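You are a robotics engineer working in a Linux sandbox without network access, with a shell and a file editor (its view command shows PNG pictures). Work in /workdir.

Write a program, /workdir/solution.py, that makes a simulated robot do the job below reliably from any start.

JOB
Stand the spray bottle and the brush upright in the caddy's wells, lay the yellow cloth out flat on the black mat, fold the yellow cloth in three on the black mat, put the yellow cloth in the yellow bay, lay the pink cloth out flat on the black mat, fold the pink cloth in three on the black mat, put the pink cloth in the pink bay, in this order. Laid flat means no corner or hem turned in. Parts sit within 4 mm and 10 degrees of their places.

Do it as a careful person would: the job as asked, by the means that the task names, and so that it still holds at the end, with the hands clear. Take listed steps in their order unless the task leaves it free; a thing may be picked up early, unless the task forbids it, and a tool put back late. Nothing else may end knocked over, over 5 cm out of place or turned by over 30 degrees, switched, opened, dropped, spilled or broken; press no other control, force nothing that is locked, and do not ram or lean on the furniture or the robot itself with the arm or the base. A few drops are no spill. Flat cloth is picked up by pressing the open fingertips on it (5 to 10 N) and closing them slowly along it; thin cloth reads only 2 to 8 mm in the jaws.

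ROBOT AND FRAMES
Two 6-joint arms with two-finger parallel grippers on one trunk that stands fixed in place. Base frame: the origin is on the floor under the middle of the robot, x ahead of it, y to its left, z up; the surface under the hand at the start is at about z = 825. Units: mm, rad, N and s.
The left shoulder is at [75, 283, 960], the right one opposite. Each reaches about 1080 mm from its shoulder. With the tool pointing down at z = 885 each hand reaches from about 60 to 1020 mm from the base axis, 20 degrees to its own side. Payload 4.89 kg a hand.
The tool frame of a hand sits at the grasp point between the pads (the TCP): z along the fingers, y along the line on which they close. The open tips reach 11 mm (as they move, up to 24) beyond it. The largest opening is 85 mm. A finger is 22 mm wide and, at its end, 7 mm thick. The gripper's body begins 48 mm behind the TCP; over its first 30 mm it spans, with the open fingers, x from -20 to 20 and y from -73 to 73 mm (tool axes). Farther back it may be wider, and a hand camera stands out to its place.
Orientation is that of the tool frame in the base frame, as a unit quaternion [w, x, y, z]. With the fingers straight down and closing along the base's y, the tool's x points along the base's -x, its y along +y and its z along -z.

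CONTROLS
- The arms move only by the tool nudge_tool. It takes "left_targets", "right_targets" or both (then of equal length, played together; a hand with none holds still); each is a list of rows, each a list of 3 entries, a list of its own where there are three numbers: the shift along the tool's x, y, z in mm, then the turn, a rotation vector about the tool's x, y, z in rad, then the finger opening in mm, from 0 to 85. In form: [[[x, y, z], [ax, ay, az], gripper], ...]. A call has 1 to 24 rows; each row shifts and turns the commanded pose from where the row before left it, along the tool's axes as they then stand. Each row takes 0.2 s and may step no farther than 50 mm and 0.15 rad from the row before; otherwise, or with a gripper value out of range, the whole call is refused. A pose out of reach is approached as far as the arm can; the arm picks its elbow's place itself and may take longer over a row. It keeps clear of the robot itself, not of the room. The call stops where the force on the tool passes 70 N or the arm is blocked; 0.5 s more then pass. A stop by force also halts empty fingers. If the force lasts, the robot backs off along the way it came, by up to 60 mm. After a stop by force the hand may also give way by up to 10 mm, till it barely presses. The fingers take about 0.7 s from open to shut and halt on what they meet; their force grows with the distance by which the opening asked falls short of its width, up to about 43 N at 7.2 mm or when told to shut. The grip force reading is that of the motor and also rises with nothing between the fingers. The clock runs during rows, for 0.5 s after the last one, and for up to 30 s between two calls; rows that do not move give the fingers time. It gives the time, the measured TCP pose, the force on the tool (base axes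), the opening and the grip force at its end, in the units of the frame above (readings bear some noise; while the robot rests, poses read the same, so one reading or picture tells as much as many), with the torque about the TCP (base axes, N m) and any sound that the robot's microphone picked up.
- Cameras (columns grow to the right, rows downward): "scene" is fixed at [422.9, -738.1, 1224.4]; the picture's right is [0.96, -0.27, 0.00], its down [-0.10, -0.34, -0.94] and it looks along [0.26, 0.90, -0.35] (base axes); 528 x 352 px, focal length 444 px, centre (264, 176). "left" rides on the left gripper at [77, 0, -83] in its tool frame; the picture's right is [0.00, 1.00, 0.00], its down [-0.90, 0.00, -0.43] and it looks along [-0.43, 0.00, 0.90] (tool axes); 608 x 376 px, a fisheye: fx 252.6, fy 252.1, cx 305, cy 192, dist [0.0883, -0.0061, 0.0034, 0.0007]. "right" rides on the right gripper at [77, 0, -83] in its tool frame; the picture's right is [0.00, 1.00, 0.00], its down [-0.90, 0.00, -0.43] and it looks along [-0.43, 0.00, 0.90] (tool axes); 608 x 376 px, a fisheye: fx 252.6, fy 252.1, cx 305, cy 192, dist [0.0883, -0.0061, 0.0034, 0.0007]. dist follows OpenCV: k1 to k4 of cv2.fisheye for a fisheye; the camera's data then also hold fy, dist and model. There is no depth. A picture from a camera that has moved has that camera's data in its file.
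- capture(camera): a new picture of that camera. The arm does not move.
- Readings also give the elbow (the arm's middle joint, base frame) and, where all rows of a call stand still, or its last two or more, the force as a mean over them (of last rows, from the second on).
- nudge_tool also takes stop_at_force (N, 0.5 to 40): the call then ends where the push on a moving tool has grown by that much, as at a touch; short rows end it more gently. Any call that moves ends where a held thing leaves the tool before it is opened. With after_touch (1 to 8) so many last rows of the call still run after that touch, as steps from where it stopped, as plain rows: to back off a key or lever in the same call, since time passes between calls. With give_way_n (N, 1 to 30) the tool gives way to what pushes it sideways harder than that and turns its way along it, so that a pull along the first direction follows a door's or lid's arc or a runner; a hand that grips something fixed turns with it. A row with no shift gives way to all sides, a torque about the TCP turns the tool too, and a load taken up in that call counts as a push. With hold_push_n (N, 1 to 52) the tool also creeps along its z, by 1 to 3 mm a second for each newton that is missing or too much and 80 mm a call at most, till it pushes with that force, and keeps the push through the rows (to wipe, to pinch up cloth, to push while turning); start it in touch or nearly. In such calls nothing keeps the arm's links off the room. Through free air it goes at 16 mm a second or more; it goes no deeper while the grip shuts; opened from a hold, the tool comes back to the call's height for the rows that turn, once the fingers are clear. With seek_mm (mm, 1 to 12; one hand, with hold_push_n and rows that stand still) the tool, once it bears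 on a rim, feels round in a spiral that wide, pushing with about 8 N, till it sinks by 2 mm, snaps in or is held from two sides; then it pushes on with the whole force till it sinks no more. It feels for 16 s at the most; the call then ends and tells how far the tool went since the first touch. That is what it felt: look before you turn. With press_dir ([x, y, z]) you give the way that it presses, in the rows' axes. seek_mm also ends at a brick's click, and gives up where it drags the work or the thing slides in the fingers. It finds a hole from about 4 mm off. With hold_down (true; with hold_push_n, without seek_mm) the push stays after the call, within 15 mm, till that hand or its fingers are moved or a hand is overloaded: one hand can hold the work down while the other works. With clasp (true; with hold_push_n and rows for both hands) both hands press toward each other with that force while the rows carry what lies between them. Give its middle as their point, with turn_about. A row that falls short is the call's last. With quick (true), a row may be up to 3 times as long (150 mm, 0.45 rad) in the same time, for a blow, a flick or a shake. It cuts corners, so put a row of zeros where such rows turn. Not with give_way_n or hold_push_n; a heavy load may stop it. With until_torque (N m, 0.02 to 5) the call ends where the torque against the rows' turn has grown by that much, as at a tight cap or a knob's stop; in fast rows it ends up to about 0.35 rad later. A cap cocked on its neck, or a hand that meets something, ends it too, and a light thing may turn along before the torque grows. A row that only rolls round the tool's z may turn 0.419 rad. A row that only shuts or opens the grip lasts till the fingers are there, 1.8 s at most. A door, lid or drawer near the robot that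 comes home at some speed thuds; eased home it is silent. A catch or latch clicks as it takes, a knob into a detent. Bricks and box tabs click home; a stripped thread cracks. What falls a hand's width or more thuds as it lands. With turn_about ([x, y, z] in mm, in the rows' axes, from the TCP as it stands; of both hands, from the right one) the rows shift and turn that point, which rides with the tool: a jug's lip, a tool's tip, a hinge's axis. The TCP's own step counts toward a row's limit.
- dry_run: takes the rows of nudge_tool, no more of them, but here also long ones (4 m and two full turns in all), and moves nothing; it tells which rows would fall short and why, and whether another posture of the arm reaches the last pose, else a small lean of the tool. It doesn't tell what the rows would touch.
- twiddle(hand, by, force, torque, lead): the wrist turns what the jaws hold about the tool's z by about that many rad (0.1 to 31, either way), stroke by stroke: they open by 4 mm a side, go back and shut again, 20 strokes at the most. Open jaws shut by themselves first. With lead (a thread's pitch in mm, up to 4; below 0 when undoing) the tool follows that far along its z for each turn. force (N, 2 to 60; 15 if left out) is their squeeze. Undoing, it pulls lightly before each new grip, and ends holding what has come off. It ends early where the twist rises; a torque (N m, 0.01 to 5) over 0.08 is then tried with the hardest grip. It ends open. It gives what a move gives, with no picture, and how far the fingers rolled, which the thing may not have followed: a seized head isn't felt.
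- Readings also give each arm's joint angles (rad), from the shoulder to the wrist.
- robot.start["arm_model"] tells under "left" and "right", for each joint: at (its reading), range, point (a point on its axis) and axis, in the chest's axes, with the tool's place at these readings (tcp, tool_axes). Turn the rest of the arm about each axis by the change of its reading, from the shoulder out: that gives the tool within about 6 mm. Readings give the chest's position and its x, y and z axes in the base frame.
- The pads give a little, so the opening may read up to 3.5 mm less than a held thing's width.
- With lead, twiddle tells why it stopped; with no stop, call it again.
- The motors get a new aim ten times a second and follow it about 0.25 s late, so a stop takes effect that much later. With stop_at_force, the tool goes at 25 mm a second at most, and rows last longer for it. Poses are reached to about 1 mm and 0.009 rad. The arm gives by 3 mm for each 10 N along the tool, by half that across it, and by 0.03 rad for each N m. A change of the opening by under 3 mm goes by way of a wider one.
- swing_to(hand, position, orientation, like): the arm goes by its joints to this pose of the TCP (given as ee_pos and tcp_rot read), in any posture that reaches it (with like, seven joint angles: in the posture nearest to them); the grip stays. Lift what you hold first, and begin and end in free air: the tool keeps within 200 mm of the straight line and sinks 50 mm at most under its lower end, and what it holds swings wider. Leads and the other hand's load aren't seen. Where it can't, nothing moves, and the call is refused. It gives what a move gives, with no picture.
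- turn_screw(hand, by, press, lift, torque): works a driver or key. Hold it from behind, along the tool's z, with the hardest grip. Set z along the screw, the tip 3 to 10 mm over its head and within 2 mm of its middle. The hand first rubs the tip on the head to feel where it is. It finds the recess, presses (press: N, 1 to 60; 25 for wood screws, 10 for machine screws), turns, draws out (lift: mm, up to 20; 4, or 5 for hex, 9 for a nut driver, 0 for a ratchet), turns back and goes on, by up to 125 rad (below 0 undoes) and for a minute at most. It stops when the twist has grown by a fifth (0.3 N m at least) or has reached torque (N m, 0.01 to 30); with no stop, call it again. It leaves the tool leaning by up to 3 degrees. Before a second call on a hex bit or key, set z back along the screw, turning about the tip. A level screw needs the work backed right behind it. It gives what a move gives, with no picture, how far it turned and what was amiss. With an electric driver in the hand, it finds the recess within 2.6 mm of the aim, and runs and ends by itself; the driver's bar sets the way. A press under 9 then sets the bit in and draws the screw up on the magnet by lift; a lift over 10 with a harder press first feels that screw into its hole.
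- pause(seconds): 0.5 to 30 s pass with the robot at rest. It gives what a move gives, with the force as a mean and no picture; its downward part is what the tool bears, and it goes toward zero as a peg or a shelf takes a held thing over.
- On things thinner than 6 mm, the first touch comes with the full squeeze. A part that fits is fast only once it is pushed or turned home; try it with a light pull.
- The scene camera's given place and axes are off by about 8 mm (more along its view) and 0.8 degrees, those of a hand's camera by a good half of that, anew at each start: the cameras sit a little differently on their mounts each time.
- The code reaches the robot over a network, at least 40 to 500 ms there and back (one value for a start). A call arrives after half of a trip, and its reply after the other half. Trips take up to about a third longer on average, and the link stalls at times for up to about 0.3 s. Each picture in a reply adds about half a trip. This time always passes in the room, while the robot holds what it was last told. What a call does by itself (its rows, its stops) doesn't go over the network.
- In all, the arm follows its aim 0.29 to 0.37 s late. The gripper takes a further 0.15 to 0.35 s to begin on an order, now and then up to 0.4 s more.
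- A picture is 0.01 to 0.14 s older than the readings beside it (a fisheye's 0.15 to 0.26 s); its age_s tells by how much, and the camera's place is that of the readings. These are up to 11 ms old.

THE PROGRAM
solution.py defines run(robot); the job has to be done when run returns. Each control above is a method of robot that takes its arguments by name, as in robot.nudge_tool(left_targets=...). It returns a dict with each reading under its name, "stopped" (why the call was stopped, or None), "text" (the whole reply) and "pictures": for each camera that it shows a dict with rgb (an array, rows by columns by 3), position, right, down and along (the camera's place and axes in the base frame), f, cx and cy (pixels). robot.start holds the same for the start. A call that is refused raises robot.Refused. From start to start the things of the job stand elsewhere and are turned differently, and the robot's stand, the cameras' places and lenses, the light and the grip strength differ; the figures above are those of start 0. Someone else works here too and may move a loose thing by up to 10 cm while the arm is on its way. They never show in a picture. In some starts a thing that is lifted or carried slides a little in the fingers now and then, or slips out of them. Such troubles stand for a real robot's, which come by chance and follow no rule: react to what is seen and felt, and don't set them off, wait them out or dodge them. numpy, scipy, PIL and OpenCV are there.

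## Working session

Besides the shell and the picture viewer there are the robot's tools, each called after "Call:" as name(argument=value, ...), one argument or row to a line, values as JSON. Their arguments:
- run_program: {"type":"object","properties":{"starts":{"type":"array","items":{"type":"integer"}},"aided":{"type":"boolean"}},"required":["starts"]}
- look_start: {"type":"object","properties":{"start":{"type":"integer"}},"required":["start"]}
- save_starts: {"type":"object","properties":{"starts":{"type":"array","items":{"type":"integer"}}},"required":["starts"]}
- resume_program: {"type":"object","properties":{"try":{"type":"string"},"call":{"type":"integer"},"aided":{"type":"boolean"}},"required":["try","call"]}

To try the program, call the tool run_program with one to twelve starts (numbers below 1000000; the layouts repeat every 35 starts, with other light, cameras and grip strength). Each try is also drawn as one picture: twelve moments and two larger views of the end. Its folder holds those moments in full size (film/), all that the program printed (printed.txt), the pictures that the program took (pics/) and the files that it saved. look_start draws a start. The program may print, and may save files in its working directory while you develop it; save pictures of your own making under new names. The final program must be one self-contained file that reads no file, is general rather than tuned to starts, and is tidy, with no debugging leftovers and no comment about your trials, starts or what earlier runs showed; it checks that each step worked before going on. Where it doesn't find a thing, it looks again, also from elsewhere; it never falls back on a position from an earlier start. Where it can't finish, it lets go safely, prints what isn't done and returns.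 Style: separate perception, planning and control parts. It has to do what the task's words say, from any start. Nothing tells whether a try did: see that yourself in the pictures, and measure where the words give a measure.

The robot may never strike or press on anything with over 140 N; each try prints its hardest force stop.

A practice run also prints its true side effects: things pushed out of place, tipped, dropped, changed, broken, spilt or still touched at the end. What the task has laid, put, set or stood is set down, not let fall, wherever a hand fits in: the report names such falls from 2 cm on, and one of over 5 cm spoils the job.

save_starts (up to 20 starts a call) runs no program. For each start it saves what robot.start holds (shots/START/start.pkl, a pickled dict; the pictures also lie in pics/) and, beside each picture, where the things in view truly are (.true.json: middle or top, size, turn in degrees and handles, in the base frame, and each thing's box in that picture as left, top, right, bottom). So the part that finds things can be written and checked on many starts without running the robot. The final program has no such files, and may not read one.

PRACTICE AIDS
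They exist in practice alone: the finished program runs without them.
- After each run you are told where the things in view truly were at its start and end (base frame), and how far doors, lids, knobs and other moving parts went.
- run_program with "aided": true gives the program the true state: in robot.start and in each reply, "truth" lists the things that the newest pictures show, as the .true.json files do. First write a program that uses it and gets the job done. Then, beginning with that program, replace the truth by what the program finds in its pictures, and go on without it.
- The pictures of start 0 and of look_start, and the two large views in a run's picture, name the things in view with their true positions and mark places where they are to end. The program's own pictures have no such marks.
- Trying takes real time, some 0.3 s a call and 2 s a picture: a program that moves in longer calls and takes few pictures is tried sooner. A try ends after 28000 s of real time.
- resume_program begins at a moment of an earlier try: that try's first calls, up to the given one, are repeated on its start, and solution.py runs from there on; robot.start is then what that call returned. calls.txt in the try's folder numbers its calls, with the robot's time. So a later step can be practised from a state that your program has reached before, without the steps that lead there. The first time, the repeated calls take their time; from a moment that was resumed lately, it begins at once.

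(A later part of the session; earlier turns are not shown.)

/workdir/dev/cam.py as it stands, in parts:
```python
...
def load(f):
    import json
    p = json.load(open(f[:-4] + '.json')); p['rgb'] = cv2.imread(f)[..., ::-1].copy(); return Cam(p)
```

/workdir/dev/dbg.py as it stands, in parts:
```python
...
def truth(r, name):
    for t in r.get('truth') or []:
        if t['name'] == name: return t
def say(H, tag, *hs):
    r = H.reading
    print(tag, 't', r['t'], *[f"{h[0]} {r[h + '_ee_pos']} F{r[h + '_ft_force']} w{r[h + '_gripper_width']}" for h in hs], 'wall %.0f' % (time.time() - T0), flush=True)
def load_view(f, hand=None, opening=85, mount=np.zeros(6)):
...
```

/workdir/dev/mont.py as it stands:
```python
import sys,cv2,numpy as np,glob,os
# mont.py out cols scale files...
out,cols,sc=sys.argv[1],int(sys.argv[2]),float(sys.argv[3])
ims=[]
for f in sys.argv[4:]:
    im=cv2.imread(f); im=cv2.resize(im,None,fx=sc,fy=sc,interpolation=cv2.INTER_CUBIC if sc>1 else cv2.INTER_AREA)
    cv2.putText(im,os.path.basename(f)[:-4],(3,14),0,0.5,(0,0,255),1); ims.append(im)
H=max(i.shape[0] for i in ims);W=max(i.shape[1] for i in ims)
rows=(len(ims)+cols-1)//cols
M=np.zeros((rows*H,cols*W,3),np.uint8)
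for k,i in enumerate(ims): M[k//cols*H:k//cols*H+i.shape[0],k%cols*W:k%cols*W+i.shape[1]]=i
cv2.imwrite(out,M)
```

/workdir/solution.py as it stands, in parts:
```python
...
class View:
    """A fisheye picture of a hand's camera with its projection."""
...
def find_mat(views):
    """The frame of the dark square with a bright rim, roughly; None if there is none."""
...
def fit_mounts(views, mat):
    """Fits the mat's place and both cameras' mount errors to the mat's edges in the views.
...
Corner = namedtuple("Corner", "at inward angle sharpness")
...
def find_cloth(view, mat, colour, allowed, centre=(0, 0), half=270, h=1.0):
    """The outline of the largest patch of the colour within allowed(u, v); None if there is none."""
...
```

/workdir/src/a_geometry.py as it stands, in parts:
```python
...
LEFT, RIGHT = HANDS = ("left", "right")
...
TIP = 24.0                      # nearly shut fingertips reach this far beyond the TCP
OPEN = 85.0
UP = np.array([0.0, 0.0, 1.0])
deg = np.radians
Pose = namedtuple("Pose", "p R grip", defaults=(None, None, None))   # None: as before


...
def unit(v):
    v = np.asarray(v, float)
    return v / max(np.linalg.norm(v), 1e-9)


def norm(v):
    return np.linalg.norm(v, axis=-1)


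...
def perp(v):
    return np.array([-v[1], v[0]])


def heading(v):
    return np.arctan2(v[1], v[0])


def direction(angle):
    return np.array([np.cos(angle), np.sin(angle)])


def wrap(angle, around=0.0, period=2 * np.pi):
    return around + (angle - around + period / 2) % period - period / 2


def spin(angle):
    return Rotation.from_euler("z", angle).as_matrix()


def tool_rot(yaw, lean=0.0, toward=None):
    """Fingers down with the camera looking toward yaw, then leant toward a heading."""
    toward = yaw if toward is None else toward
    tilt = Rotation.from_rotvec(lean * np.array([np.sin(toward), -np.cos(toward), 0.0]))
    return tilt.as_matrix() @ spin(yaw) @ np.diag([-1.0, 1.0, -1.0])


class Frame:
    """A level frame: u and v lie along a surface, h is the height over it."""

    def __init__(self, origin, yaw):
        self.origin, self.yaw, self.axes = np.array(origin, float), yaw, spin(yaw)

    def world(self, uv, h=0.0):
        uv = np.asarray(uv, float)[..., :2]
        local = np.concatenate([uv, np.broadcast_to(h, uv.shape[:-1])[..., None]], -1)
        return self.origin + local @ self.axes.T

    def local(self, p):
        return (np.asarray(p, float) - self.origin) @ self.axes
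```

View /workdir/dev/v.png

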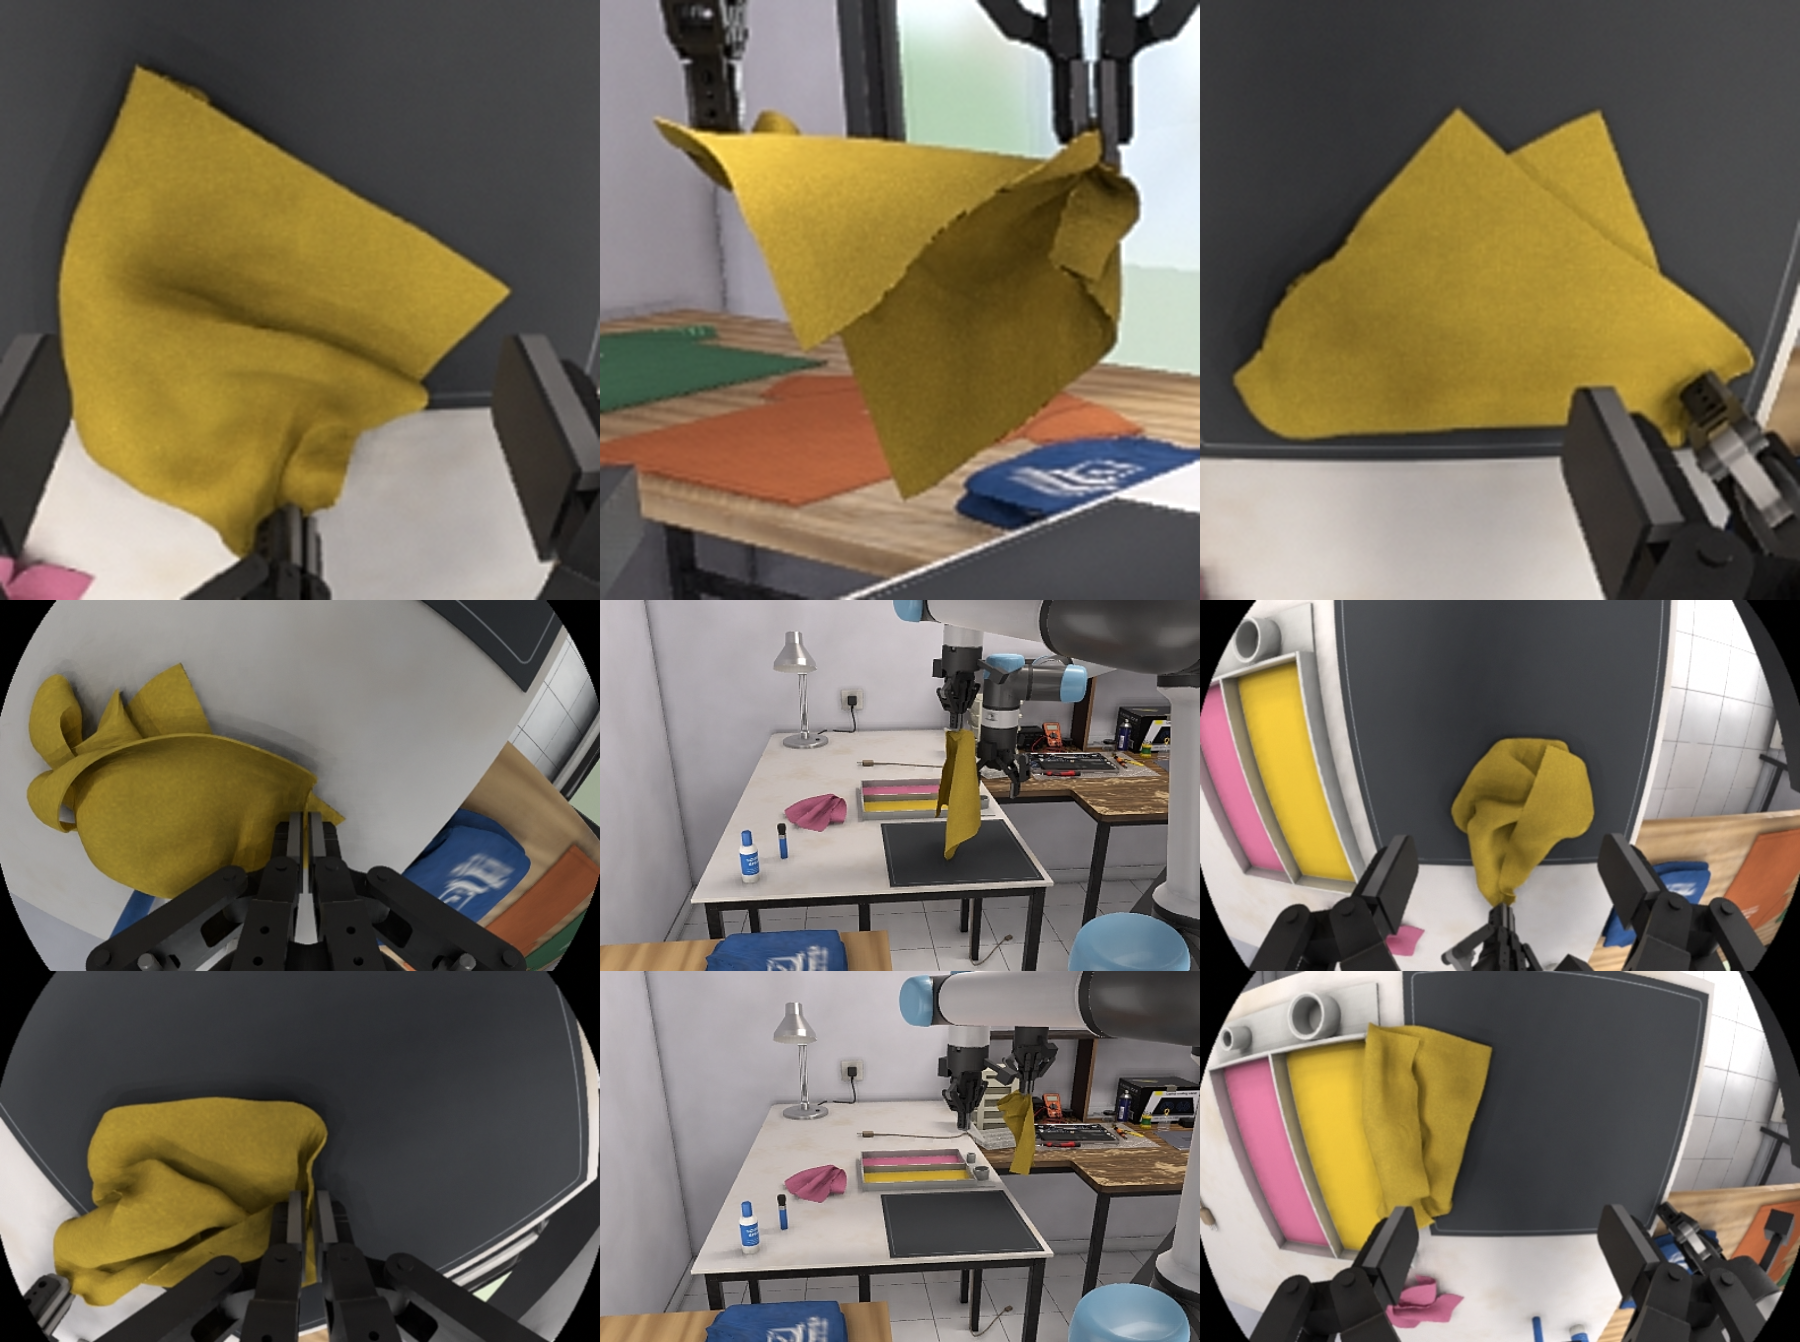

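```bash
cd /workdir; python3 - <<'E'
import re
s=open('src/a_geometry.py').read()
s=s.replace('''Pose = namedtuple("Pose", "p R grip", defaults=(None, None, None))   # None: as before
''','''UPRIGHT = np.zeros(2)

# A hand's place, the heading that its camera looks toward, its opening and the lean of its
# fingers (a level vector: the way they point, as long as the angle). None: as before.
Pose = namedtuple("Pose", "p yaw grip lean", defaults=(None,) * 4)
''')
a=s.index('def tool_rot'); b=s.index('class Frame')
s=s[:a]+'''def tool_axes(pose):
    tilt = Rotation.from_rotvec([pose.lean[1], -pose.lean[0], 0.0]).as_matrix()
    return tilt @ spin(pose.yaw) @ np.diag([-1.0, 1.0, -1.0])


def yaw_and_lean(axes):
    lean = unit(axes[:2, 2]) * np.arccos(np.clip(-axes[2, 2], -1, 1))
    level = Rotation.from_rotvec([lean[1], -lean[0], 0.0]).as_matrix().T @ axes
    return heading(-level[:, 0]), lean


def blend(a, b, t):
    return Pose(*(x + (y - x) * t for x, y in zip(a, b)))


'''+s[b:]
open('src/a_geometry.py','w').write(s)
E
cat > src/e_arms.py <<'E'


# ----------------------------------------------------------------------------
# Planning: what the arms can reach
# ----------------------------------------------------------------------------

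SHOULDER = {LEFT: np.array([60.0, 420.0, 960.0]), RIGHT: np.array([60.0, -420.0, 960.0])}
SIDE = {LEFT: 1.0, RIGHT: -1.0}
ARM_LENGTH, WRIST_OFFSET, WRIST_LINK, HAND_LENGTH = 795.0, 127.0, 100.0, 242.0
ROLL_RANGE = deg(160)


def arm_heading(hand, p):
    """Heading of the arm's plane with the hand at p: the middle of the wrist's roll."""
    out = (p - SHOULDER[hand])[:2]
    return heading(out) + SIDE[hand] * np.arcsin(min(WRIST_OFFSET / norm(out), 1))


def outward(hand, p):
    return unit((p - SHOULDER[hand])[:2])


def stretch(hand, p, lean):
    """Distance from the shoulder to the wrist."""
    along = tool_axes(Pose(p, 0.0, OPEN, lean))[:, 2]
    wrist = p - HAND_LENGTH * along
    ahead = np.r_[direction(arm_heading(hand, wrist)), 0.0]
    across = np.cross(UP, ahead)
    link = unit(np.cross(along, across))
    return norm(wrist - WRIST_LINK * link + SIDE[hand] * WRIST_OFFSET * across - SHOULDER[hand])


def lean_to_reach(hand, p, toward=None):
    """The least lean, outward or along a given way, that brings p within reach."""
    toward = outward(hand, p) if toward is None else toward
    for angle in deg(np.arange(0, 56, 2.0)):
        if stretch(hand, p, angle * toward) <= ARM_LENGTH:
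            break
    return angle * toward
E
cat > src/g_control.py <<'E'


# ----------------------------------------------------------------------------
# Control: the two hands
# ----------------------------------------------------------------------------

MAX_ROWS = 24


class Hands:
    """Moves the hands to poses in the base frame and keeps the latest readings."""

    def __init__(self, robot):
        self.robot, self.reading = robot, robot.start
        self.aim = {h: self._measured(h, min(self.width(h), OPEN)) for h in HANDS}
        self.mount_error = {h: np.zeros(6) for h in HANDS}

    def pos(self, hand):
        return np.array(self.reading[hand + "_ee_pos"], float)

    def axes(self, hand):
        w, x, y, z = self.reading[hand + "_tcp_rot"]
        return Rotation.from_quat([x, y, z, w]).as_matrix()

    def width(self, hand):
        return float(self.reading[hand + "_gripper_width"])

    def force(self, hand):
        return np.array(self.reading[hand + "_ft_force"], float)

    def look(self, hand):
        picture = self.robot.capture(camera=hand)["pictures"][hand]
        return View(picture, hand, self.width(hand), self.mount_error[hand])

    def move(self, goals, step=45.0, turn=0.14, rest=0, **options):
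        """Takes each hand through its poses, both in step. False if the move ended early."""
        goals = {h: [g] if isinstance(g, Pose) else list(g) for h, g in goals.items()}
        at = {h: self.aim[h] for h in goals}
        paths = {h: [] for h in goals}
        for leg in range(max(len(g) for g in goals.values())):
            to = {h: Pose(*(old if new is None else new for old, new in zip(at[h], g[min(leg, len(g) - 1)])))
                  for h, g in goals.items()}
            rows = int(np.ceil(max(self._rows_needed(at[h], to[h], step, turn) for h in goals)))
            for h in goals:
                paths[h] += [blend(at[h], to[h], k / rows)._replace(grip=to[h].grip) for k in range(1, rows + 1)]
            at = to
        return self.play({h: path + path[-1:] * rest for h, path in paths.items()}, **options)

    @staticmethod
    def _rows_needed(a, b, step, turn):
        return max(norm(b.p - a.p) / step, np.hypot(b.yaw - a.yaw, norm(b.lean - a.lean)) / turn, 1)

    def play(self, paths, **options):
        for first in range(0, len(next(iter(paths.values()))), MAX_ROWS):
            part = {h: path[first:first + MAX_ROWS] for h, path in paths.items()}
            rows = {h + "_targets": self._rows(h, path) for h, path in part.items()}
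            self.reading = self.robot.nudge_tool(**rows, **options)
            arrived = [self._follow(h, path[-1], options) for h, path in part.items()]
            if self.reading["stopped"] or not all(arrived):
                DEBUG_stop(self, part, arrived)
                return False
        return True

    def _rows(self, hand, path):
        rows, last = [], self.aim[hand]
        for pose in path:
            back = tool_axes(last).T
            turn = Rotation.from_matrix(back @ tool_axes(pose)).as_rotvec()
            rows.append([(back @ (pose.p - last.p)).tolist(), turn.tolist(), float(np.clip(pose.grip, 0, OPEN))])
            last = pose
        return rows

    def _measured(self, hand, grip):
        yaw, lean = yaw_and_lean(self.axes(hand))
        return Pose(self.pos(hand), wrap(yaw, arm_heading(hand, self.pos(hand))), grip, lean)

    def _follow(self, hand, end, options):
        """Keeps the aim in step with the robot's commanded pose. False if the hand fell short."""
        here = self._measured(hand, end.grip)
        askew = Rotation.from_matrix(tool_axes(end).T @ self.axes(hand)).magnitude()
        pressed = "hold_push_n" in options
        arrived = (norm(end.p - here.p) < 7.0 or pressed) and askew < 0.06
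        if self.reading["stopped"] or not arrived:
            self.aim[hand] = end._replace(p=here.p) if askew < 0.02 else here
        else:
            self.aim[hand] = end._replace(p=here.p) if pressed else end
        return arrived
E
python3 - <<'E'
s=open('/workdir/dev/dbg.py').read()
s=s.replace("def say(H, tag, *hs):\n    r = H.reading\n    print(tag,","def log(*a):\n    with open('log.txt', 'a') as f: print(*a, file=f)\ndef say(H, tag, *hs):\n    r = H.reading\n    log(tag,").replace(", flush=True","")
s+='''
def DEBUG_stop(H, part, arrived):
    st = H.reading['stopped']
    if st and 'as much as was asked' in st: return
    log('  !! SHORT', st, *[(h, p[-1].p.round(), round(float(np.degrees(p[-1].yaw))), H.pos(h), round(float(np.degrees(H.aim[h].yaw)))) for h, p in part.items()], H.reading['text'].split('chest axes')[-1][50:])
'''
open('/workdir/dev/dbg.py','w').write(s)
E
cat > dev/x3.py <<'E'
def yaw_for(M, axis, pref):
    return wrap(M.yaw + heading(axis) - np.pi / 2, pref, np.pi)
free = lambda u, v: (u > -175) & ((u < 178) | (v > 200))
def calibrate(H, robot):
    views = [View(robot.start['pictures'][h], h, OPEN) for h in HANDS]
    M = find_mat(views)
    W = M.world
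    H.move({LEFT: Pose(W((-40, 60), 230), deg(45)), RIGHT: Pose(W((150, -330), 230), deg(-30))}); views.append(H.look(LEFT))
    H.move({LEFT: Pose(W((0, -50), 130), deg(-120))}, turn=0.148); views.append(H.look(LEFT))
    H.move({LEFT: Pose(W((-100, 300), 230), deg(-45)), RIGHT: Pose(W((60, 0), 230))}); views.append(H.look(RIGHT))
    H.move({RIGHT: Pose(W((-50, 0), 130), deg(120))}, turn=0.148); views.append(H.look(RIGHT))
    M, H.mount_error, sc = fit_mounts(views, M)
    log('mat', M.origin, np.degrees(M.yaw), H.mount_error, sc); say(H, 'cal')
    return M
def tip_at(w): return np.interp(w, [0, 20, 40, 60, 85], [24, 24.2, 22.8, 19, 11])
def pinch(H, M, goals, w=40, n=8, push=8, pics=True):
    W = M.world
    H.move({h: [Pose(W(p, TIP + 50), y, w), Pose(W(p, tip_at(w) + 1))] for h, (p, y) in goals.items()}); say(H, ' down', *goals)
    for h in goals:
        if pics: H.look(h)
        a = H.aim[h]
        H.play({h: [a] * 3 + [a._replace(grip=g, p=a.p + [0.03 * (k % 2), 0, 0]) for k, g in enumerate(np.r_[np.linspace(w, 0, n + 1)[1:], 0, 0, 0], 1)]}, hold_push_n=push); say(H, ' closed', h)
        if pics: H.look(h)
E
cat > dev/e5.py <<'E'
def run(robot):
    H = Hands(robot)
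    M = calibrate(H, robot); W = M.world
    k = VARIANT.get(round(float(robot.start['left_ee_pos'][0]), 1), 0)
    across = k % 2; w, inset = ((40, 36), (50, 42))[k // 2 % 2]
    log('across', across, 'inset', inset, 'w', w)
    def grab(h, c, pref):
        y = yaw_for(M, perp(c.inward) if across else c.inward, pref)
        log('  grab', h, c.at, c.inward, c.sharpness, 'yaw', np.degrees(y).round())
        pinch(H, M, {h: (c.at + inset * c.inward, y)}, w)
        return y - heading(c.inward)
    H.move({LEFT: Pose(W((40, 280), 130), deg(-45)), RIGHT: Pose(W((200, -300), 250), deg(45))})
    o = find_cloth(H.look(LEFT), M, 'yellow', free, (0, 290), 150, -1)
    c = max(o.corners, key=lambda c: c.sharpness - c.at[0] / 200)
    offL = grab(LEFT, c, deg(-20))
    p = M.local(H.pos(LEFT))
    yl = wrap(offL + deg(-90), deg(-20))
    H.move({LEFT: [Pose(W(p + [0, -60, 0], 250)), Pose(W((-40, -100), 390), yl), Pose(W((-40, -250), 390)), Pose(W((-40, -250), 120))]}); robot.capture(camera='scene')
    H.move({LEFT: [Pose(W((-40, -50), 70)), Pose(W((-40, 190), 45))], RIGHT: [Pose(), Pose(W((0, -200), 200))]}, step=35); say(H, 'laid', LEFT)
    H.move({RIGHT: Pose(W((-20, 0), 150), deg(45), 85)})
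    o = find_cloth(H.look(RIGHT), M, 'yellow', free)
    a = M.local(H.pos(LEFT))[:2]
    log([(int(norm(c.at - a)), round(float(c.sharpness), 2)) for c in o.corners])
    for rep in range(3):
        cs = [c for c in o.corners if 180 < norm(c.at - a) < 265]
        if not cs:
            i = np.argmin(np.abs(norm(o.points - a) - 215) - 0.01 * o.points[:, 0]); cs = [Corner(o.points[i], unit(perp(o.points[(i + 9) % len(o.points)] - o.points[i - 9])), 180, 0)]
        c = max(cs, key=lambda c: c.sharpness + 0.05 - abs(norm(c.at - a) - 230) / 1000)
        offR = grab(RIGHT, c, deg(45))
        pl, pr = M.local(H.pos(LEFT)), M.local(H.pos(RIGHT)); span = norm(pl - pr); log('span', span)
        yl, yr = wrap(offL + deg(-45), deg(-20)), wrap(offR + deg(-135), deg(45))
        path = {LEFT: [], RIGHT: []}; m0 = (pl + pr)[:2] / 2; a0 = heading(pr - pl)
        y0 = {h: H.aim[h].yaw for h in HANDS}
        for t in (0.25, 0.5, 0.75, 1):
            m = m0 * (1 - t * t) + np.array([0, -230]) * t * t; d = direction(a0 * (1 - t)) * span / 2
            path[LEFT].append(Pose(W(m - d, 40 + 250 * min(1, 1.6 * t)), y0[LEFT] * (1 - t) + t * yl))
            path[RIGHT].append(Pose(W(m + d, 40 + 250 * min(1, 1.6 * t)), y0[RIGHT] * (1 - t) + t * yr))
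        H.move(path); say(H, 'up', LEFT, RIGHT)
        H.move({RIGHT: Pose(W((span / 2 + 50, -230), 290))}, step=5, stop_at_force=2); say(H, 'taut', LEFT, RIGHT)
        span = norm(H.pos(LEFT) - H.pos(RIGHT)) - 6; log('span', span)
        robot.capture(camera='scene')
        H.move({h: [Pose(W((s * span / 2, -230), 130)), Pose(W((s * span / 2, -40), 60)), Pose(W((s * span / 2, 105), 28))] for h, s in ((LEFT, -1), (RIGHT, 1))}, step=35)
        say(H, 'laid', LEFT, RIGHT)
        H.move({RIGHT: Pose(grip=w)})
        H.move({RIGHT: [Pose(W((span / 2, 105), 120)), Pose(W((40, 20), 190), deg(45), 85)]})
        o = find_cloth(H.look(RIGHT), M, 'yellow', free)
        a = M.local(H.pos(LEFT))[:2]
        log([(int(norm(c.at - a)), round(float(c.sharpness), 2)) for c in o.corners])
        if o.area > 48000 or H.width(LEFT) < 1: break
    H.move({LEFT: Pose(grip=w)})
    H.move({LEFT: [Pose(W((-span / 2, 105), 120)), Pose(W((-100, 300), 230))], RIGHT: [Pose(), Pose(W((0, 50), 210))]})
    o = find_cloth(H.look(RIGHT), M, 'yellow', free); say(H, 'end')
    log(truth(robot.capture(camera='scene'), 'yellow cloth'))
E
cat > dev/build.sh <<'E'
#!/bin/bash
# build.sh files... : experiment build
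cd /workdir; cat "$@" > solution.py; python3 -m py_compile solution.py && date
E
chmod +x dev/build.sh
python3 - <<'E'
import re
v={}
for k,s in enumerate((7,42,77,112,147,182)):
    import json,glob
    p=json.load(open(f'/workdir/runs/007_start{s}/pics/000_left.json'))['position']; print(s,p)
E
```

```text
7 [516.7, 309.7, 1222.4]
42 [485.2, 293.9, 1218.8]
77 [482.5, 289.6, 1235.5]
112 [305.4, 664.9, 1157.8]
147 [545.2, 432.9, 1166.1]
182 [476.6, 377.4, 1177.2]
```

```bash
cd /workdir; cat >> dev/dbg.py <<'E'
def variant(robot):
    x = round(float(robot.start['pictures']['left']['position'][0]))
    return {517: 0, 485: 1, 482: 2, 483: 2, 305: 3, 545: 4, 477: 5}.get(x, 0)
E
sed -i "s/k = VARIANT.*/k = variant(robot)/" dev/e5.py; dev/build.sh src/{a_geometry,b_camera,d_cloth,e_arms,g_control}.py dev/{dbg,x3,e5}.py
```

```text
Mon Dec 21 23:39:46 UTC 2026
```

Call:
run_program(
  starts=[7,42,77,112],
  aided=true,
)

```text
start 7: the program crashed; ended at 95 s after 33 calls; force stops 2, the hardest at 94 N; side effects: yellow cloth is still touched; picture: runs/008_start7/film.png
truly, at the start (base frame, mm): screen spray bottle middle [775.0, 413.0, 882.0], turned -171.0 degrees; dusting brush middle [800.0, 310.0, 867.0], turned -35.0 degrees; yellow cloth middle [748.0, 250.0, 841.0]; black mat top [541.0, 42.0, 827.0], turned -135.0 degrees; yellow bay top [749.0, -93.0, 829.0], turned -45.0 degrees; pink cloth middle [907.0, 97.0, 846.0]; pink bay top [834.0, -177.0, 829.0], turned -45.0 degrees; cleaning caddy middle [774.0, -152.0, 841.0], turned -45.0 degrees; folded blue t-shirt middle [572.0, 528.0, 771.0], turned -44.0 degrees; folded blue t-shirt middle [567.0, 528.0, 750.0], turned -46.0 degrees
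truly, at the end (base frame, mm): screen spray bottle middle [775.0, 413.0, 882.0], turned -171.0 degrees; dusting brush middle [800.0, 310.0, 867.0], turned -35.0 degrees; yellow cloth middle [430.0, 263.0, 798.0]; black mat top [541.0, 42.0, 827.0], turned -135.0 degrees; yellow bay top [749.0, -93.0, 829.0], turned -45.0 degrees; pink cloth middle [907.0, 97.0, 846.0]; pink bay top [834.0, -177.0, 829.0], turned -45.0 degrees; folded blue t-shirt middle [572.0, 528.0, 771.0], turned -44.0 degrees; cleaning caddy middle [774.0, -152.0, 841.0], turned -45.0 degrees; folded blue t-shirt middle [567.0, 528.0, 750.0], turned -46.0 degrees
Traceback (most recent call last):
  File "solution.py", line 564, in run
    log([(int(norm(c.at - a)), round(float(c.sharpness), 2)) for c in o.corners])
                                                                      ^^^^^^^^^
AttributeError: 'NoneType' object has no attribute 'corners'

start 42: the program ran to its end; ended at 148 s after 57 calls; force stops 0; side effects: none; picture: runs/008_start42/film.png
truly, at the start (base frame, mm): screen spray bottle middle [775.0, 413.0, 882.0], turned -171.0 degrees; dusting brush middle [800.0, 310.0, 867.0], turned -35.0 degrees; yellow cloth middle [748.0, 250.0, 841.0]; black mat top [541.0, 42.0, 827.0], turned -135.0 degrees; yellow bay top [749.0, -92.0, 829.0], turned -45.0 degrees; pink cloth middle [907.0, 97.0, 846.0]; pink bay top [834.0, -177.0, 829.0], turned -45.0 degrees; cleaning caddy middle [774.0, -152.0, 841.0], turned -45.0 degrees; folded blue t-shirt middle [572.0, 528.0, 771.0], turned -44.0 degrees
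truly, at the end (base frame, mm): screen spray bottle middle [775.0, 413.0, 882.0], turned -171.0 degrees; dusting brush middle [800.0, 310.0, 867.0], turned -35.0 degrees; yellow cloth middle [595.0, 104.0, 835.0]; black mat top [541.0, 42.0, 827.0], turned -135.0 degrees; yellow bay top [749.0, -92.0, 829.0], turned -45.0 degrees; pink cloth middle [907.0, 97.0, 846.0]; pink bay top [834.0, -177.0, 829.0], turned -45.0 degrees; folded blue t-shirt middle [572.0, 528.0, 771.0], turned -44.0 degrees; cleaning caddy middle [774.0, -152.0, 841.0], turned -45.0 degrees; folded blue t-shirt middle [567.0, 528.0, 750.0], turned -46.0 degrees

start 77: the program ran to its end; ended at 115 s after 57 calls; force stops 5, the hardest at 105 N; side effects: none; picture: runs/008_start77/film.png
truly, at the start (base frame, mm): screen spray bottle middle [775.0, 413.0, 882.0], turned -171.0 degrees; dusting brush middle [800.0, 310.0, 867.0], turned -35.0 degrees; yellow cloth middle [748.0, 250.0, 841.0]; black mat top [541.0, 42.0, 827.0], turned -135.0 degrees; yellow bay top [749.0, -92.0, 829.0], turned -45.0 degrees; pink cloth middle [907.0, 97.0, 846.0]; pink bay top [834.0, -177.0, 829.0], turned -45.0 degrees; cleaning caddy middle [774.0, -152.0, 841.0], turned -45.0 degrees
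truly, at the end (base frame, mm): screen spray bottle middle [775.0, 413.0, 882.0], turned -171.0 degrees; dusting brush middle [800.0, 310.0, 867.0], turned -35.0 degrees; yellow cloth middle [522.0, 160.0, 842.0]; black mat top [541.0, 42.0, 827.0], turned -135.0 degrees; yellow bay top [749.0, -92.0, 829.0], turned -45.0 degrees; pink cloth middle [907.0, 97.0, 846.0]; pink bay top [834.0, -177.0, 829.0], turned -45.0 degrees; cleaning caddy middle [774.0, -152.0, 841.0], turned -45.0 degrees; folded blue t-shirt middle [572.0, 528.0, 771.0], turned -44.0 degrees; folded blue t-shirt middle [567.0, 528.0, 750.0], turned -46.0 degrees

start 112: the program ran to its end; ended at 141 s after 57 calls; force stops 0; side effects: none; picture: runs/008_start112/film.png
truly, at the start (base frame, mm): screen spray bottle middle [775.0, 413.0, 882.0], turned -171.0 degrees; dusting brush middle [800.0, 310.0, 867.0], turned -35.0 degrees; yellow cloth middle [748.0, 250.0, 841.0]; black mat top [541.0, 42.0, 827.0], turned -135.0 degrees; yellow bay top [749.0, -92.0, 829.0], turned -45.0 degrees; pink cloth middle [907.0, 97.0, 846.0]; pink bay top [834.0, -177.0, 829.0], turned -45.0 degrees; cleaning caddy middle [774.0, -152.0, 841.0], turned -45.0 degrees; folded blue t-shirt middle [572.0, 528.0, 771.0], turned -44.0 degrees; folded blue t-shirt middle [567.0, 528.0, 750.0], turned -46.0 degrees; orange t-shirt middle [342.0, 894.0, 742.0]
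truly, at the end (base frame, mm): screen spray bottle middle [775.0, 413.0, 882.0], turned -171.0 degrees; dusting brush middle [800.0, 310.0, 867.0], turned -35.0 degrees; yellow cloth middle [512.0, 145.0, 842.0]; black mat top [541.0, 42.0, 827.0], turned -135.0 degrees; yellow bay top [749.0, -92.0, 829.0], turned -45.0 degrees; pink cloth middle [907.0, 97.0, 846.0]; pink bay top [834.0, -177.0, 829.0], turned -45.0 degrees; folded blue t-shirt middle [572.0, 528.0, 771.0], turned -44.0 degrees; cleaning caddy middle [774.0, -152.0, 841.0], turned -45.0 degrees; folded blue t-shirt middle [567.0, 528.0, 750.0], turned -46.0 degrees
```

```bash
cd /workdir; for d in runs/008_*; do echo == $d; cut -c1-170 $d/log.txt | grep -v -e '^mat' -e ' down'; done
```

```text
== runs/008_start112
cal t 22.0 wall 43
across 1 inset 42 w 50
  grab left [  3.01 224.5 ] [-0.02  1.  ] 0.6530744936581283 yaw 46.0
 closed t 37.7 l [731.1, 231.8, 854.5] F[-1.7, 0.8, 7.6] w8.7 wall 87
laid t 51.0 l [646.5, 204.5, 869.2] F[-0.5, -0.3, 0.6] w3.9 wall 154
[(39, 0.01), (29, 0.0), (98, 0.24), (93, 0.06), (52, 0.0)]
  grab right [-31.68  90.76] [-0.25  0.97] 0 yaw 60.0
  !! SHORT None ('right', array([604., 166., 849.]), 60, array([581.4, 133.9, 925.1]), 55) 0.0, 1.0]]
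 closed t 60.8 r [581.5, 133.5, 902.3] F[-1.0, -1.1, 7.6] w0.0 wall 196
span 102.86311292197998
  !! SHORT stopped in row 16 (right hand): the arm was blocked (hand on the other arm); the commanded pose is now the measured one ('left', array([ 344.,  -86., 1117.]), 
stops so far: 1
stopped in row 16 (right hand): the arm was blocked (hand on the other arm); the commanded pose is now the measured one
up t 64.8 l [426.5, 10.6, 1101.4] F[-0.4, 1.7, -2.8] w3.9 r [475.3, -76.2, 1130.1] F[-0.5, 1.0, 3.1] w0.0 wall 219
taut t 70.4 l [426.8, 10.0, 1100.6] F[0.1, 0.1, -0.8] w3.9 r [452.1, -193.7, 1117.1] F[0.0, 0.0, -1.1] w0.0 wall 235
span 199.927244433562
laid t 74.9 l [543.1, 185.5, 858.6] F[-3.5, -3.7, 17.1] w4.4 r [688.1, 42.3, 855.3] F[0.5, -0.3, -0.3] w0.0 wall 259
[(7, 0.0), (24, 0.0), (52, 0.0), (112, 0.55), (110, 0.19), (104, 0.26), (59, 0.0)]
  grab right [-149.07    2.21] [0.45 0.89] 0 yaw 19.0
  !! SHORT None ('right', array([477., 162., 849.]), 19, array([552.5,  67.4, 978.3]), 37) 4, -0.0002, 1.0]]
stops so far: 1
 closed t 88.2 r [551.5, 68.2, 946.8] F[0.1, 0.2, 0.2] w0.3 wall 328
span 147.14312760030617
up t 93.2 l [326.6, -71.0, 1116.8] F[0.1, -0.9, -0.1] w4.1 r [434.2, -173.3, 1117.3] F[-0.7, -0.4, -0.2] w0.3 wall 358
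taut t 96.0 l [326.6, -71.0, 1116.7] F[-0.5, -0.3, -0.5] w4.1 r [469.6, -207.3, 1116.6] F[0.0, 0.3, 0.4] w0.3 wall 369
span 191.55176536796628
laid t 100.3 l [546.3, 182.7, 858.1] F[-3.9, -3.2, 14.8] w4.1 r [683.6, 50.2, 854.0] F[0.3, 0.1, 0.6] w0.3 wall 395
[(28, 0.0), (116, 0.39), (115, 0.49), (106, 0.25), (63, 0.0), (6, 0.0)]
  grab right [-149.81   -1.14] [0.55 0.83] 0 yaw 12.0
  !! SHORT None ('right', array([475., 155., 849.]), 12, array([553.1,  63.2, 985.3]), 36) 3, -0.0001, 1.0]]
stops so far: 1
 closed t 114.4 r [553.3, 64.5, 933.3] F[0.6, -0.1, 0.0] w0.0 wall 460
span 140.52836012705757
up t 119.6 l [332.2, -72.3, 1117.3] F[-0.2, 0.3, 0.3] w4.1 r [429.1, -171.4, 1115.4] F[-0.1, -0.8, 0.4] w0.0 wall 489
taut t 122.4 l [332.4, -72.1, 1117.3] F[-0.7, 0.1, 0.3] w4.1 r [465.2, -206.1, 1114.7] F[0.2, 0.5, 0.3] w0.0 wall 500
span 182.6759126120767
laid t 126.7 l [550.3, 181.4, 858.6] F[-2.9, -3.0, 12.5] w4.1 r [680.6, 53.7, 854.5] F[0.1, -0.1, 0.4] w0.0 wall 522
[(26, 0.0), (60, 0.0), (117, 0.28), (118, 0.18), (105, 0.31), (62, 0.0)]
end t 139.8 wall 577
{'name': 'yellow cloth', 'centre': [512.0, 145.0, 842.0], 'corners': [[565.0, 122.0, 846.0], [548.0, 208.0, 840.0], [435.0, 124.0, 832.0], [516.0, 75.0, 845.0]], 'top_z':
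== runs/008_start42
cal t 19.1 wall 41
across 1 inset 36 w 40
  grab left [  0.23 224.81] [0.04 1.  ] 0.5490737566173218 yaw 43.0
 closed t 34.7 l [727.2, 224.8, 852.7] F[0.3, -1.3, 8.2] w2.9 wall 84
laid t 48.2 l [645.7, 203.7, 867.9] F[-0.2, 0.0, 0.6] w2.9 wall 150
[(30, 0.0), (199, 0.0), (221, 0.38), (240, 0.77), (35, 0.05)]
  grab right [ -7.81 -48.35] [-0.39  0.92] 0.7700760488864192 yaw 68.0
 closed t 58.1 r [514.0, 47.2, 854.6] F[-1.8, 0.7, 8.8] w4.9 wall 192
span 205.53800135254792
up t 62.5 l [304.3, -47.6, 1112.5] F[-0.1, 0.3, -0.2] w2.9 r [449.8, -195.0, 1113.5] F[-0.5, -0.3, 0.0] w2.7 wall 215
taut t 64.6 l [305.4, -47.8, 1112.3] F[1.4, -1.5, -0.5] w2.9 r [464.4, -209.2, 1113.3] F[-1.3, 1.5, -0.7] w2.7 wall 221
span 220.56557549636705
laid t 69.6 l [538.2, 194.2, 854.4] F[-2.3, -3.1, 11.1] w2.9 r [693.6, 38.6, 857.1] F[-1.3, -1.3, 5.8] w2.7 wall 247
[(98, 0.39), (220, 0.02)]
  grab right [105.69  61.82] [-0.72  0.7 ] 0.019563281100172126 yaw 91.0
 closed t 91.7 r [658.6, 46.7, 854.8] F[-0.6, -0.6, 6.9] w6.0 wall 357
span 190.40160188401777
up t 95.7 l [310.4, -53.3, 1111.2] F[-0.5, -0.3, 0.0] w2.9 r [444.5, -189.0, 1111.4] F[-0.6, 0.3, -0.2] w4.0 wall 398
taut t 97.4 l [311.3, -53.5, 1111.2] F[0.9, -1.4, 0.4] w2.9 r [453.5, -197.7, 1111.3] F[-1.5, 1.1, -0.1] w4.0 wall 412
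span 196.5203446570245
laid t 101.8 l [545.9, 184.4, 853.4] F[-0.8, -2.6, 10.5] w2.9 r [684.4, 47.8, 859.2] F[-2.7, -1.4, 9.3] w4.0 wall 447
[(11, 0.0), (99, 0.68), (232, 0.54), (224, 0.12), (178, 0.1)]
  grab right [ 95.57 -23.76] [-0.6  0.8] 0.5381072400685231 yaw 82.0
 closed t 122.6 r [596.4, -7.1, 852.5] F[-1.2, 0.4, 8.8] w2.7 wall 525
span 198.33413725327267
up t 127.0 l [307.0, -51.0, 1111.5] F[0.0, 0.9, 0.7] w2.9 r [447.0, -190.6, 1113.3] F[-0.1, 0.0, 0.6] w2.7 wall 552
taut t 129.6 l [307.9, -51.5, 1111.3] F[0.3, -0.9, -0.1] w2.9 r [471.4, -214.8, 1113.0] F[-0.7, 1.4, 0.5] w3.4 wall 564
span 225.08879245865646
laid t 133.9 l [536.7, 192.2, 853.7] F[-0.9, -2.8, 10.6] w2.9 r [693.9, 36.0, 855.2] F[-1.3, 0.4, 2.4] w2.8 wall 587
[(98, 0.59), (161, 0.06), (195, 0.08), (197, 0.0)]
  !! SHORT None ('left', array([ 683.,  324., 1057.]), -90, array([ 683.7,  321.6, 1050.2]), -90) ('right', array([ 576.,   77., 1037.]), 45, array([ 576.1,   77.1, 1036.
end t 146.8 wall 630
{'name': 'yellow cloth', 'centre': [595.0, 104.0, 835.0], 'corners': [[612.0, 12.0, 834.0], [717.0, 34.0, 834.0], [535.0, 201.0, 833.0], [496.0, 104.0, 828.0]], 'top_z': 
== runs/008_start7
cal t 21.6 wall 41
across 0 inset 36 w 40
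  grab left [ -0.67 225.04] [0.06 1.  ] 0.7438014421544671 yaw -48.0
 closed t 38.6 l [728.4, 225.5, 853.3] F[-1.1, 0.0, 7.0] w2.9 wall 90
  !! SHORT None ('left', array([ 336., -107.,  947.]), 135, array([ 395.3,  -48.6, 1216.3]), 135) 0]]
laid t 52.0 l [650.5, 200.2, 869.8] F[0.2, 0.1, 0.1] w2.2 wall 161
[(65, 0.0), (107, 0.1), (58, 0.0), (36, 0.0), (64, 0.24)]
  grab right [34.55 94.67] [-0.6  0.8] 0 yaw -8.0
  !! SHORT stopped in row 9 (right hand): the force on the tool passed its limit at 94 N (the readings are from after the stop) (hand on the other arm); the commanded pos
stops so far: 1, the hardest at 94 N
stopped in row 9 (right hand): the force on the tool passed its limit at 94 N (the readings are from after the stop) (hand on the other arm); the commanded pose is now th
 closed t 62.6 r [634.9, 118.0, 876.9] F[-2.2, -4.3, 7.4] w0.0 wall 211
span 99.77499686795281
  !! SHORT stopped in row 13 (right hand): the force on the tool passed its limit at 70 N (the readings are from after the stop) (hand on the other arm); the commanded po
stops so far: 2, the hardest at 94 N
stopped in row 13 (right hand): the force on the tool passed its limit at 70 N (the readings are from after the stop) (hand on the other arm); the commanded pose is now t
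up t 66.4 l [649.0, 202.7, 953.9] F[2.6, 1.5, 1.1] w2.6 r [617.3, 102.2, 975.3] F[-2.2, -1.9, -1.3] w0.0 wall 232
  !! SHORT None ('right', array([ 454., -184., 1113.]), 20, array([ 454.3, -183. , 1120.8]), 20) 0]]
stops so far: 2, the hardest at 94 N
taut t 83.7 l [650.0, 203.1, 953.5] F[0.2, 0.9, -0.6] w2.6 r [454.3, -183.0, 1120.8] F[-0.4, 0.4, 0.8] w0.0 wall 288
span 458.0700270433332
  !! SHORT None ('left', array([434., 257., 861.]), 58, array([436.3, 257. , 862.1]), 58) ('right', array([757., -67., 861.]), 20, array([752.7, -69.9, 855.6]), 20) 0.0, 
stops so far: 2, the hardest at 94 N
laid t 90.1 l [436.3, 257.0, 862.1] F[0.4, -0.4, 0.1] w2.6 r [752.7, -69.9, 855.6] F[0.3, -1.1, 0.1] w0.0 wall 314
== runs/008_start77
cal t 19.8 wall 41
across 0 inset 42 w 50
  grab left [  1.86 224.82] [0.01 1.  ] 0.6918399096154667 yaw -45.0
 closed t 37.4 l [731.3, 229.5, 852.6] F[0.8, -1.3, 6.8] w7.8 wall 104
  !! SHORT None ('left', array([ 336., -106.,  947.]), 135, array([ 397. ,  -48.4, 1212.8]), 135) 0]]
laid t 49.5 l [647.3, 205.3, 870.9] F[-0.2, 0.2, -0.4] w3.6 wall 178
[(97, 0.19), (64, 0.04), (56, 0.01), (96, 0.12), (103, 0.01), (92, 0.02), (60, 0.01), (63, 0.0)]
  grab right [15.64 94.38] [-0.48  0.88] 0 yaw -16.0
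  !! SHORT None ('right', array([630., 139., 849.]), -16, array([608. , 128.5, 916.8]), -6) 0.0, 1.0]]
 closed t 58.3 r [612.3, 130.3, 926.0] F[-17.4, -9.3, 9.6] w0.4 wall 228
span 104.36440964236807
  !! SHORT stopped in row 12 (right hand): the force on the tool passed its limit at 82 N (the readings are from after the stop) (hand on the other arm); the commanded po
stops so far: 1, the hardest at 82 N
stopped in row 12 (right hand): the force on the tool passed its limit at 82 N (the readings are from after the stop) (hand on the other arm); the commanded pose is now t
up t 61.4 l [645.3, 200.7, 960.6] F[1.3, 1.3, -0.7] w3.6 r [593.7, 112.7, 986.2] F[-2.2, 0.1, 1.2] w13.7 wall 254
taut t 62.1 l [645.9, 199.2, 959.8] F[1.5, 1.1, -0.8] w3.6 r [594.9, 110.4, 985.7] F[-1.1, -0.3, 0.4] w0.0 wall 258
span 99.62788457599632
  !! SHORT None ('left', array([580., 152., 855.]), 62, array([538.8,  93.3, 955.3]), 68) ('right', array([650.,  82., 855.]), 15, array([509.3,   1.7, 982. ]), 16) 0, -0
stops so far: 1, the hardest at 82 N
laid t 64.0 l [538.8, 93.3, 955.3] F[39.0, 5.4, -13.4] w3.6 r [509.3, 1.7, 982.0] F[-39.0, -5.8, 12.5] w0.1 wall 268
  !! SHORT None ('right', array([ 583.,   28., 1017.]), 45, array([517. ,   4.2, 981.1]), 16) 01, 0.0001, 1.0]]
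stops so far: 1, the hardest at 82 N
[(70, 0.0)]
  grab right [-107.29  241.58] [-0.91 -0.42] 0 yaw 70.0
  !! SHORT None ('right', array([596., 304., 849.]), 70, array([516.9,   4.2, 981.3]), 16) 0]]
stops so far: 1, the hardest at 82 N
 closed t 74.0 r [514.5, 4.9, 989.6] F[-40.5, -9.3, 3.0] w0.0 wall 317
span 96.40425301821492
  !! SHORT stopped in row 5 (left hand): the force on the tool passed its limit at 89 N (the readings are from after the stop) (hand on the other arm); the commanded pose
stops so far: 2, the hardest at 89 N
stopped in row 5 (left hand): the force on the tool passed its limit at 89 N (the readings are from after the stop) (hand on the other arm); the commanded pose is now the
up t 75.8 l [549.6, 80.8, 956.7] F[1.1, 0.5, 1.5] w3.6 r [503.1, 8.0, 988.1] F[-3.9, 0.5, -0.4] w0.0 wall 329
taut t 76.9 l [551.8, 80.6, 954.8] F[1.8, 1.2, -0.6] w3.6 r [505.0, 4.8, 987.0] F[-2.0, -0.6, -0.6] w0.0 wall 333
span 88.72444246338955
  !! SHORT stopped in row 7 (right hand): the force on the tool passed its limit at 70 N (the readings are from after the stop) (hand on the other arm); the commanded pos
stops so far: 3, the hardest at 89 N
stopped in row 7 (right hand): the force on the tool passed its limit at 70 N (the readings are from after the stop) (hand on the other arm); the commanded pose is now th
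laid t 79.0 l [439.5, -22.1, 947.4] F[4.5, -0.6, 0.4] w3.6 r [426.1, -97.7, 980.9] F[-4.7, 1.5, -1.6] w14.6 wall 343
  !! SHORT stopped in row 4 (left hand): the force on the tool passed its limit at 89 N (the readings are from after the stop) (hand on the other arm); the commanded pose
stops so far: 4, the hardest at 89 N
stopped in row 4 (left hand): the force on the tool passed its limit at 89 N (the readings are from after the stop) (hand on the other arm); the commanded pose is now the
[(99, 0.07), (47, 0.0), (112, 0.16), (148, 0.0), (171, 0.0), (188, 0.0), (202, 0.0)]
  grab right [-79.32  97.19] [-0.78 -0.63] 4.826634699525809e-35 yaw 84.0
  !! SHORT stopped in row 4 (left hand): the force on the tool passed its limit at 105 N (the readings are from after the stop) (hand on the other arm); the commanded pos
stops so far: 5, the hardest at 105 N
stopped in row 4 (left hand): the force on the tool passed its limit at 105 N (the readings are from after the stop) (hand on the other arm); the commanded pose is now th
 closed t 88.5 r [472.9, -31.7, 975.1] F[-2.1, -8.5, 6.2] w0.0 wall 393
span 63.0185686920927
  !! SHORT None ('left', array([ 398.,  -47., 1117.]), -121, array([ 443.2,   17.7, 1106.7]), -119) ('right', array([ 437.,  -97., 1117.]), 77, array([ 437.2,  -91.9, 111
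stops so far: 5, the hardest at 105 N
up t 94.3 l [443.2, 17.7, 1106.7] F[0.0, 0.6, -0.4] w3.6 r [437.2, -91.9, 1115.8] F[-0.6, -0.7, -0.2] w0.0 wall 430
taut t 98.4 l [443.3, 17.6, 1106.7] F[-0.2, -0.9, 0.2] w3.6 r [436.3, -172.6, 1119.1] F[-1.0, -1.1, -0.4] w0.0 wall 451
span 184.73227309503756
laid t 102.9 l [549.4, 180.6, 857.6] F[-2.3, -1.9, 9.7] w3.6 r [681.1, 47.6, 852.8] F[-2.8, -3.3, 7.6] w0.0 wall 480
[(53, 0.01), (47, 0.0), (73, 0.0), (117, 0.25), (98, 0.24), (86, 0.35)]
end t 113.5 wall 529
{'name': 'yellow cloth', 'centre': [522.0, 160.0, 842.0], 'corners': [[542.0, 84.0, 835.0], [597.0, 150.0, 832.0], [484.0, 240.0, 818.0], [435.0, 148.0, 839.0]], 'top_z':
```

```bash
cd /workdir; python3 dev/mont.py dev/a.png 6 0.29 runs/008_start42/top_*.jpg; python3 dev/mont.py dev/b.png 4 0.77 $(ls runs/008_start42/pics/*.png | tail -n +9 | head -16); python3 -c "
import cv2,numpy as np
a=cv2.imread('dev/a.png');b=cv2.imread('dev/b.png');w=min(a.shape[1],b.shape[1]);cv2.imwrite('dev/v.png',np.vstack([a[:,:w],b[:,:w]]))"
```

```text
(no output)
```

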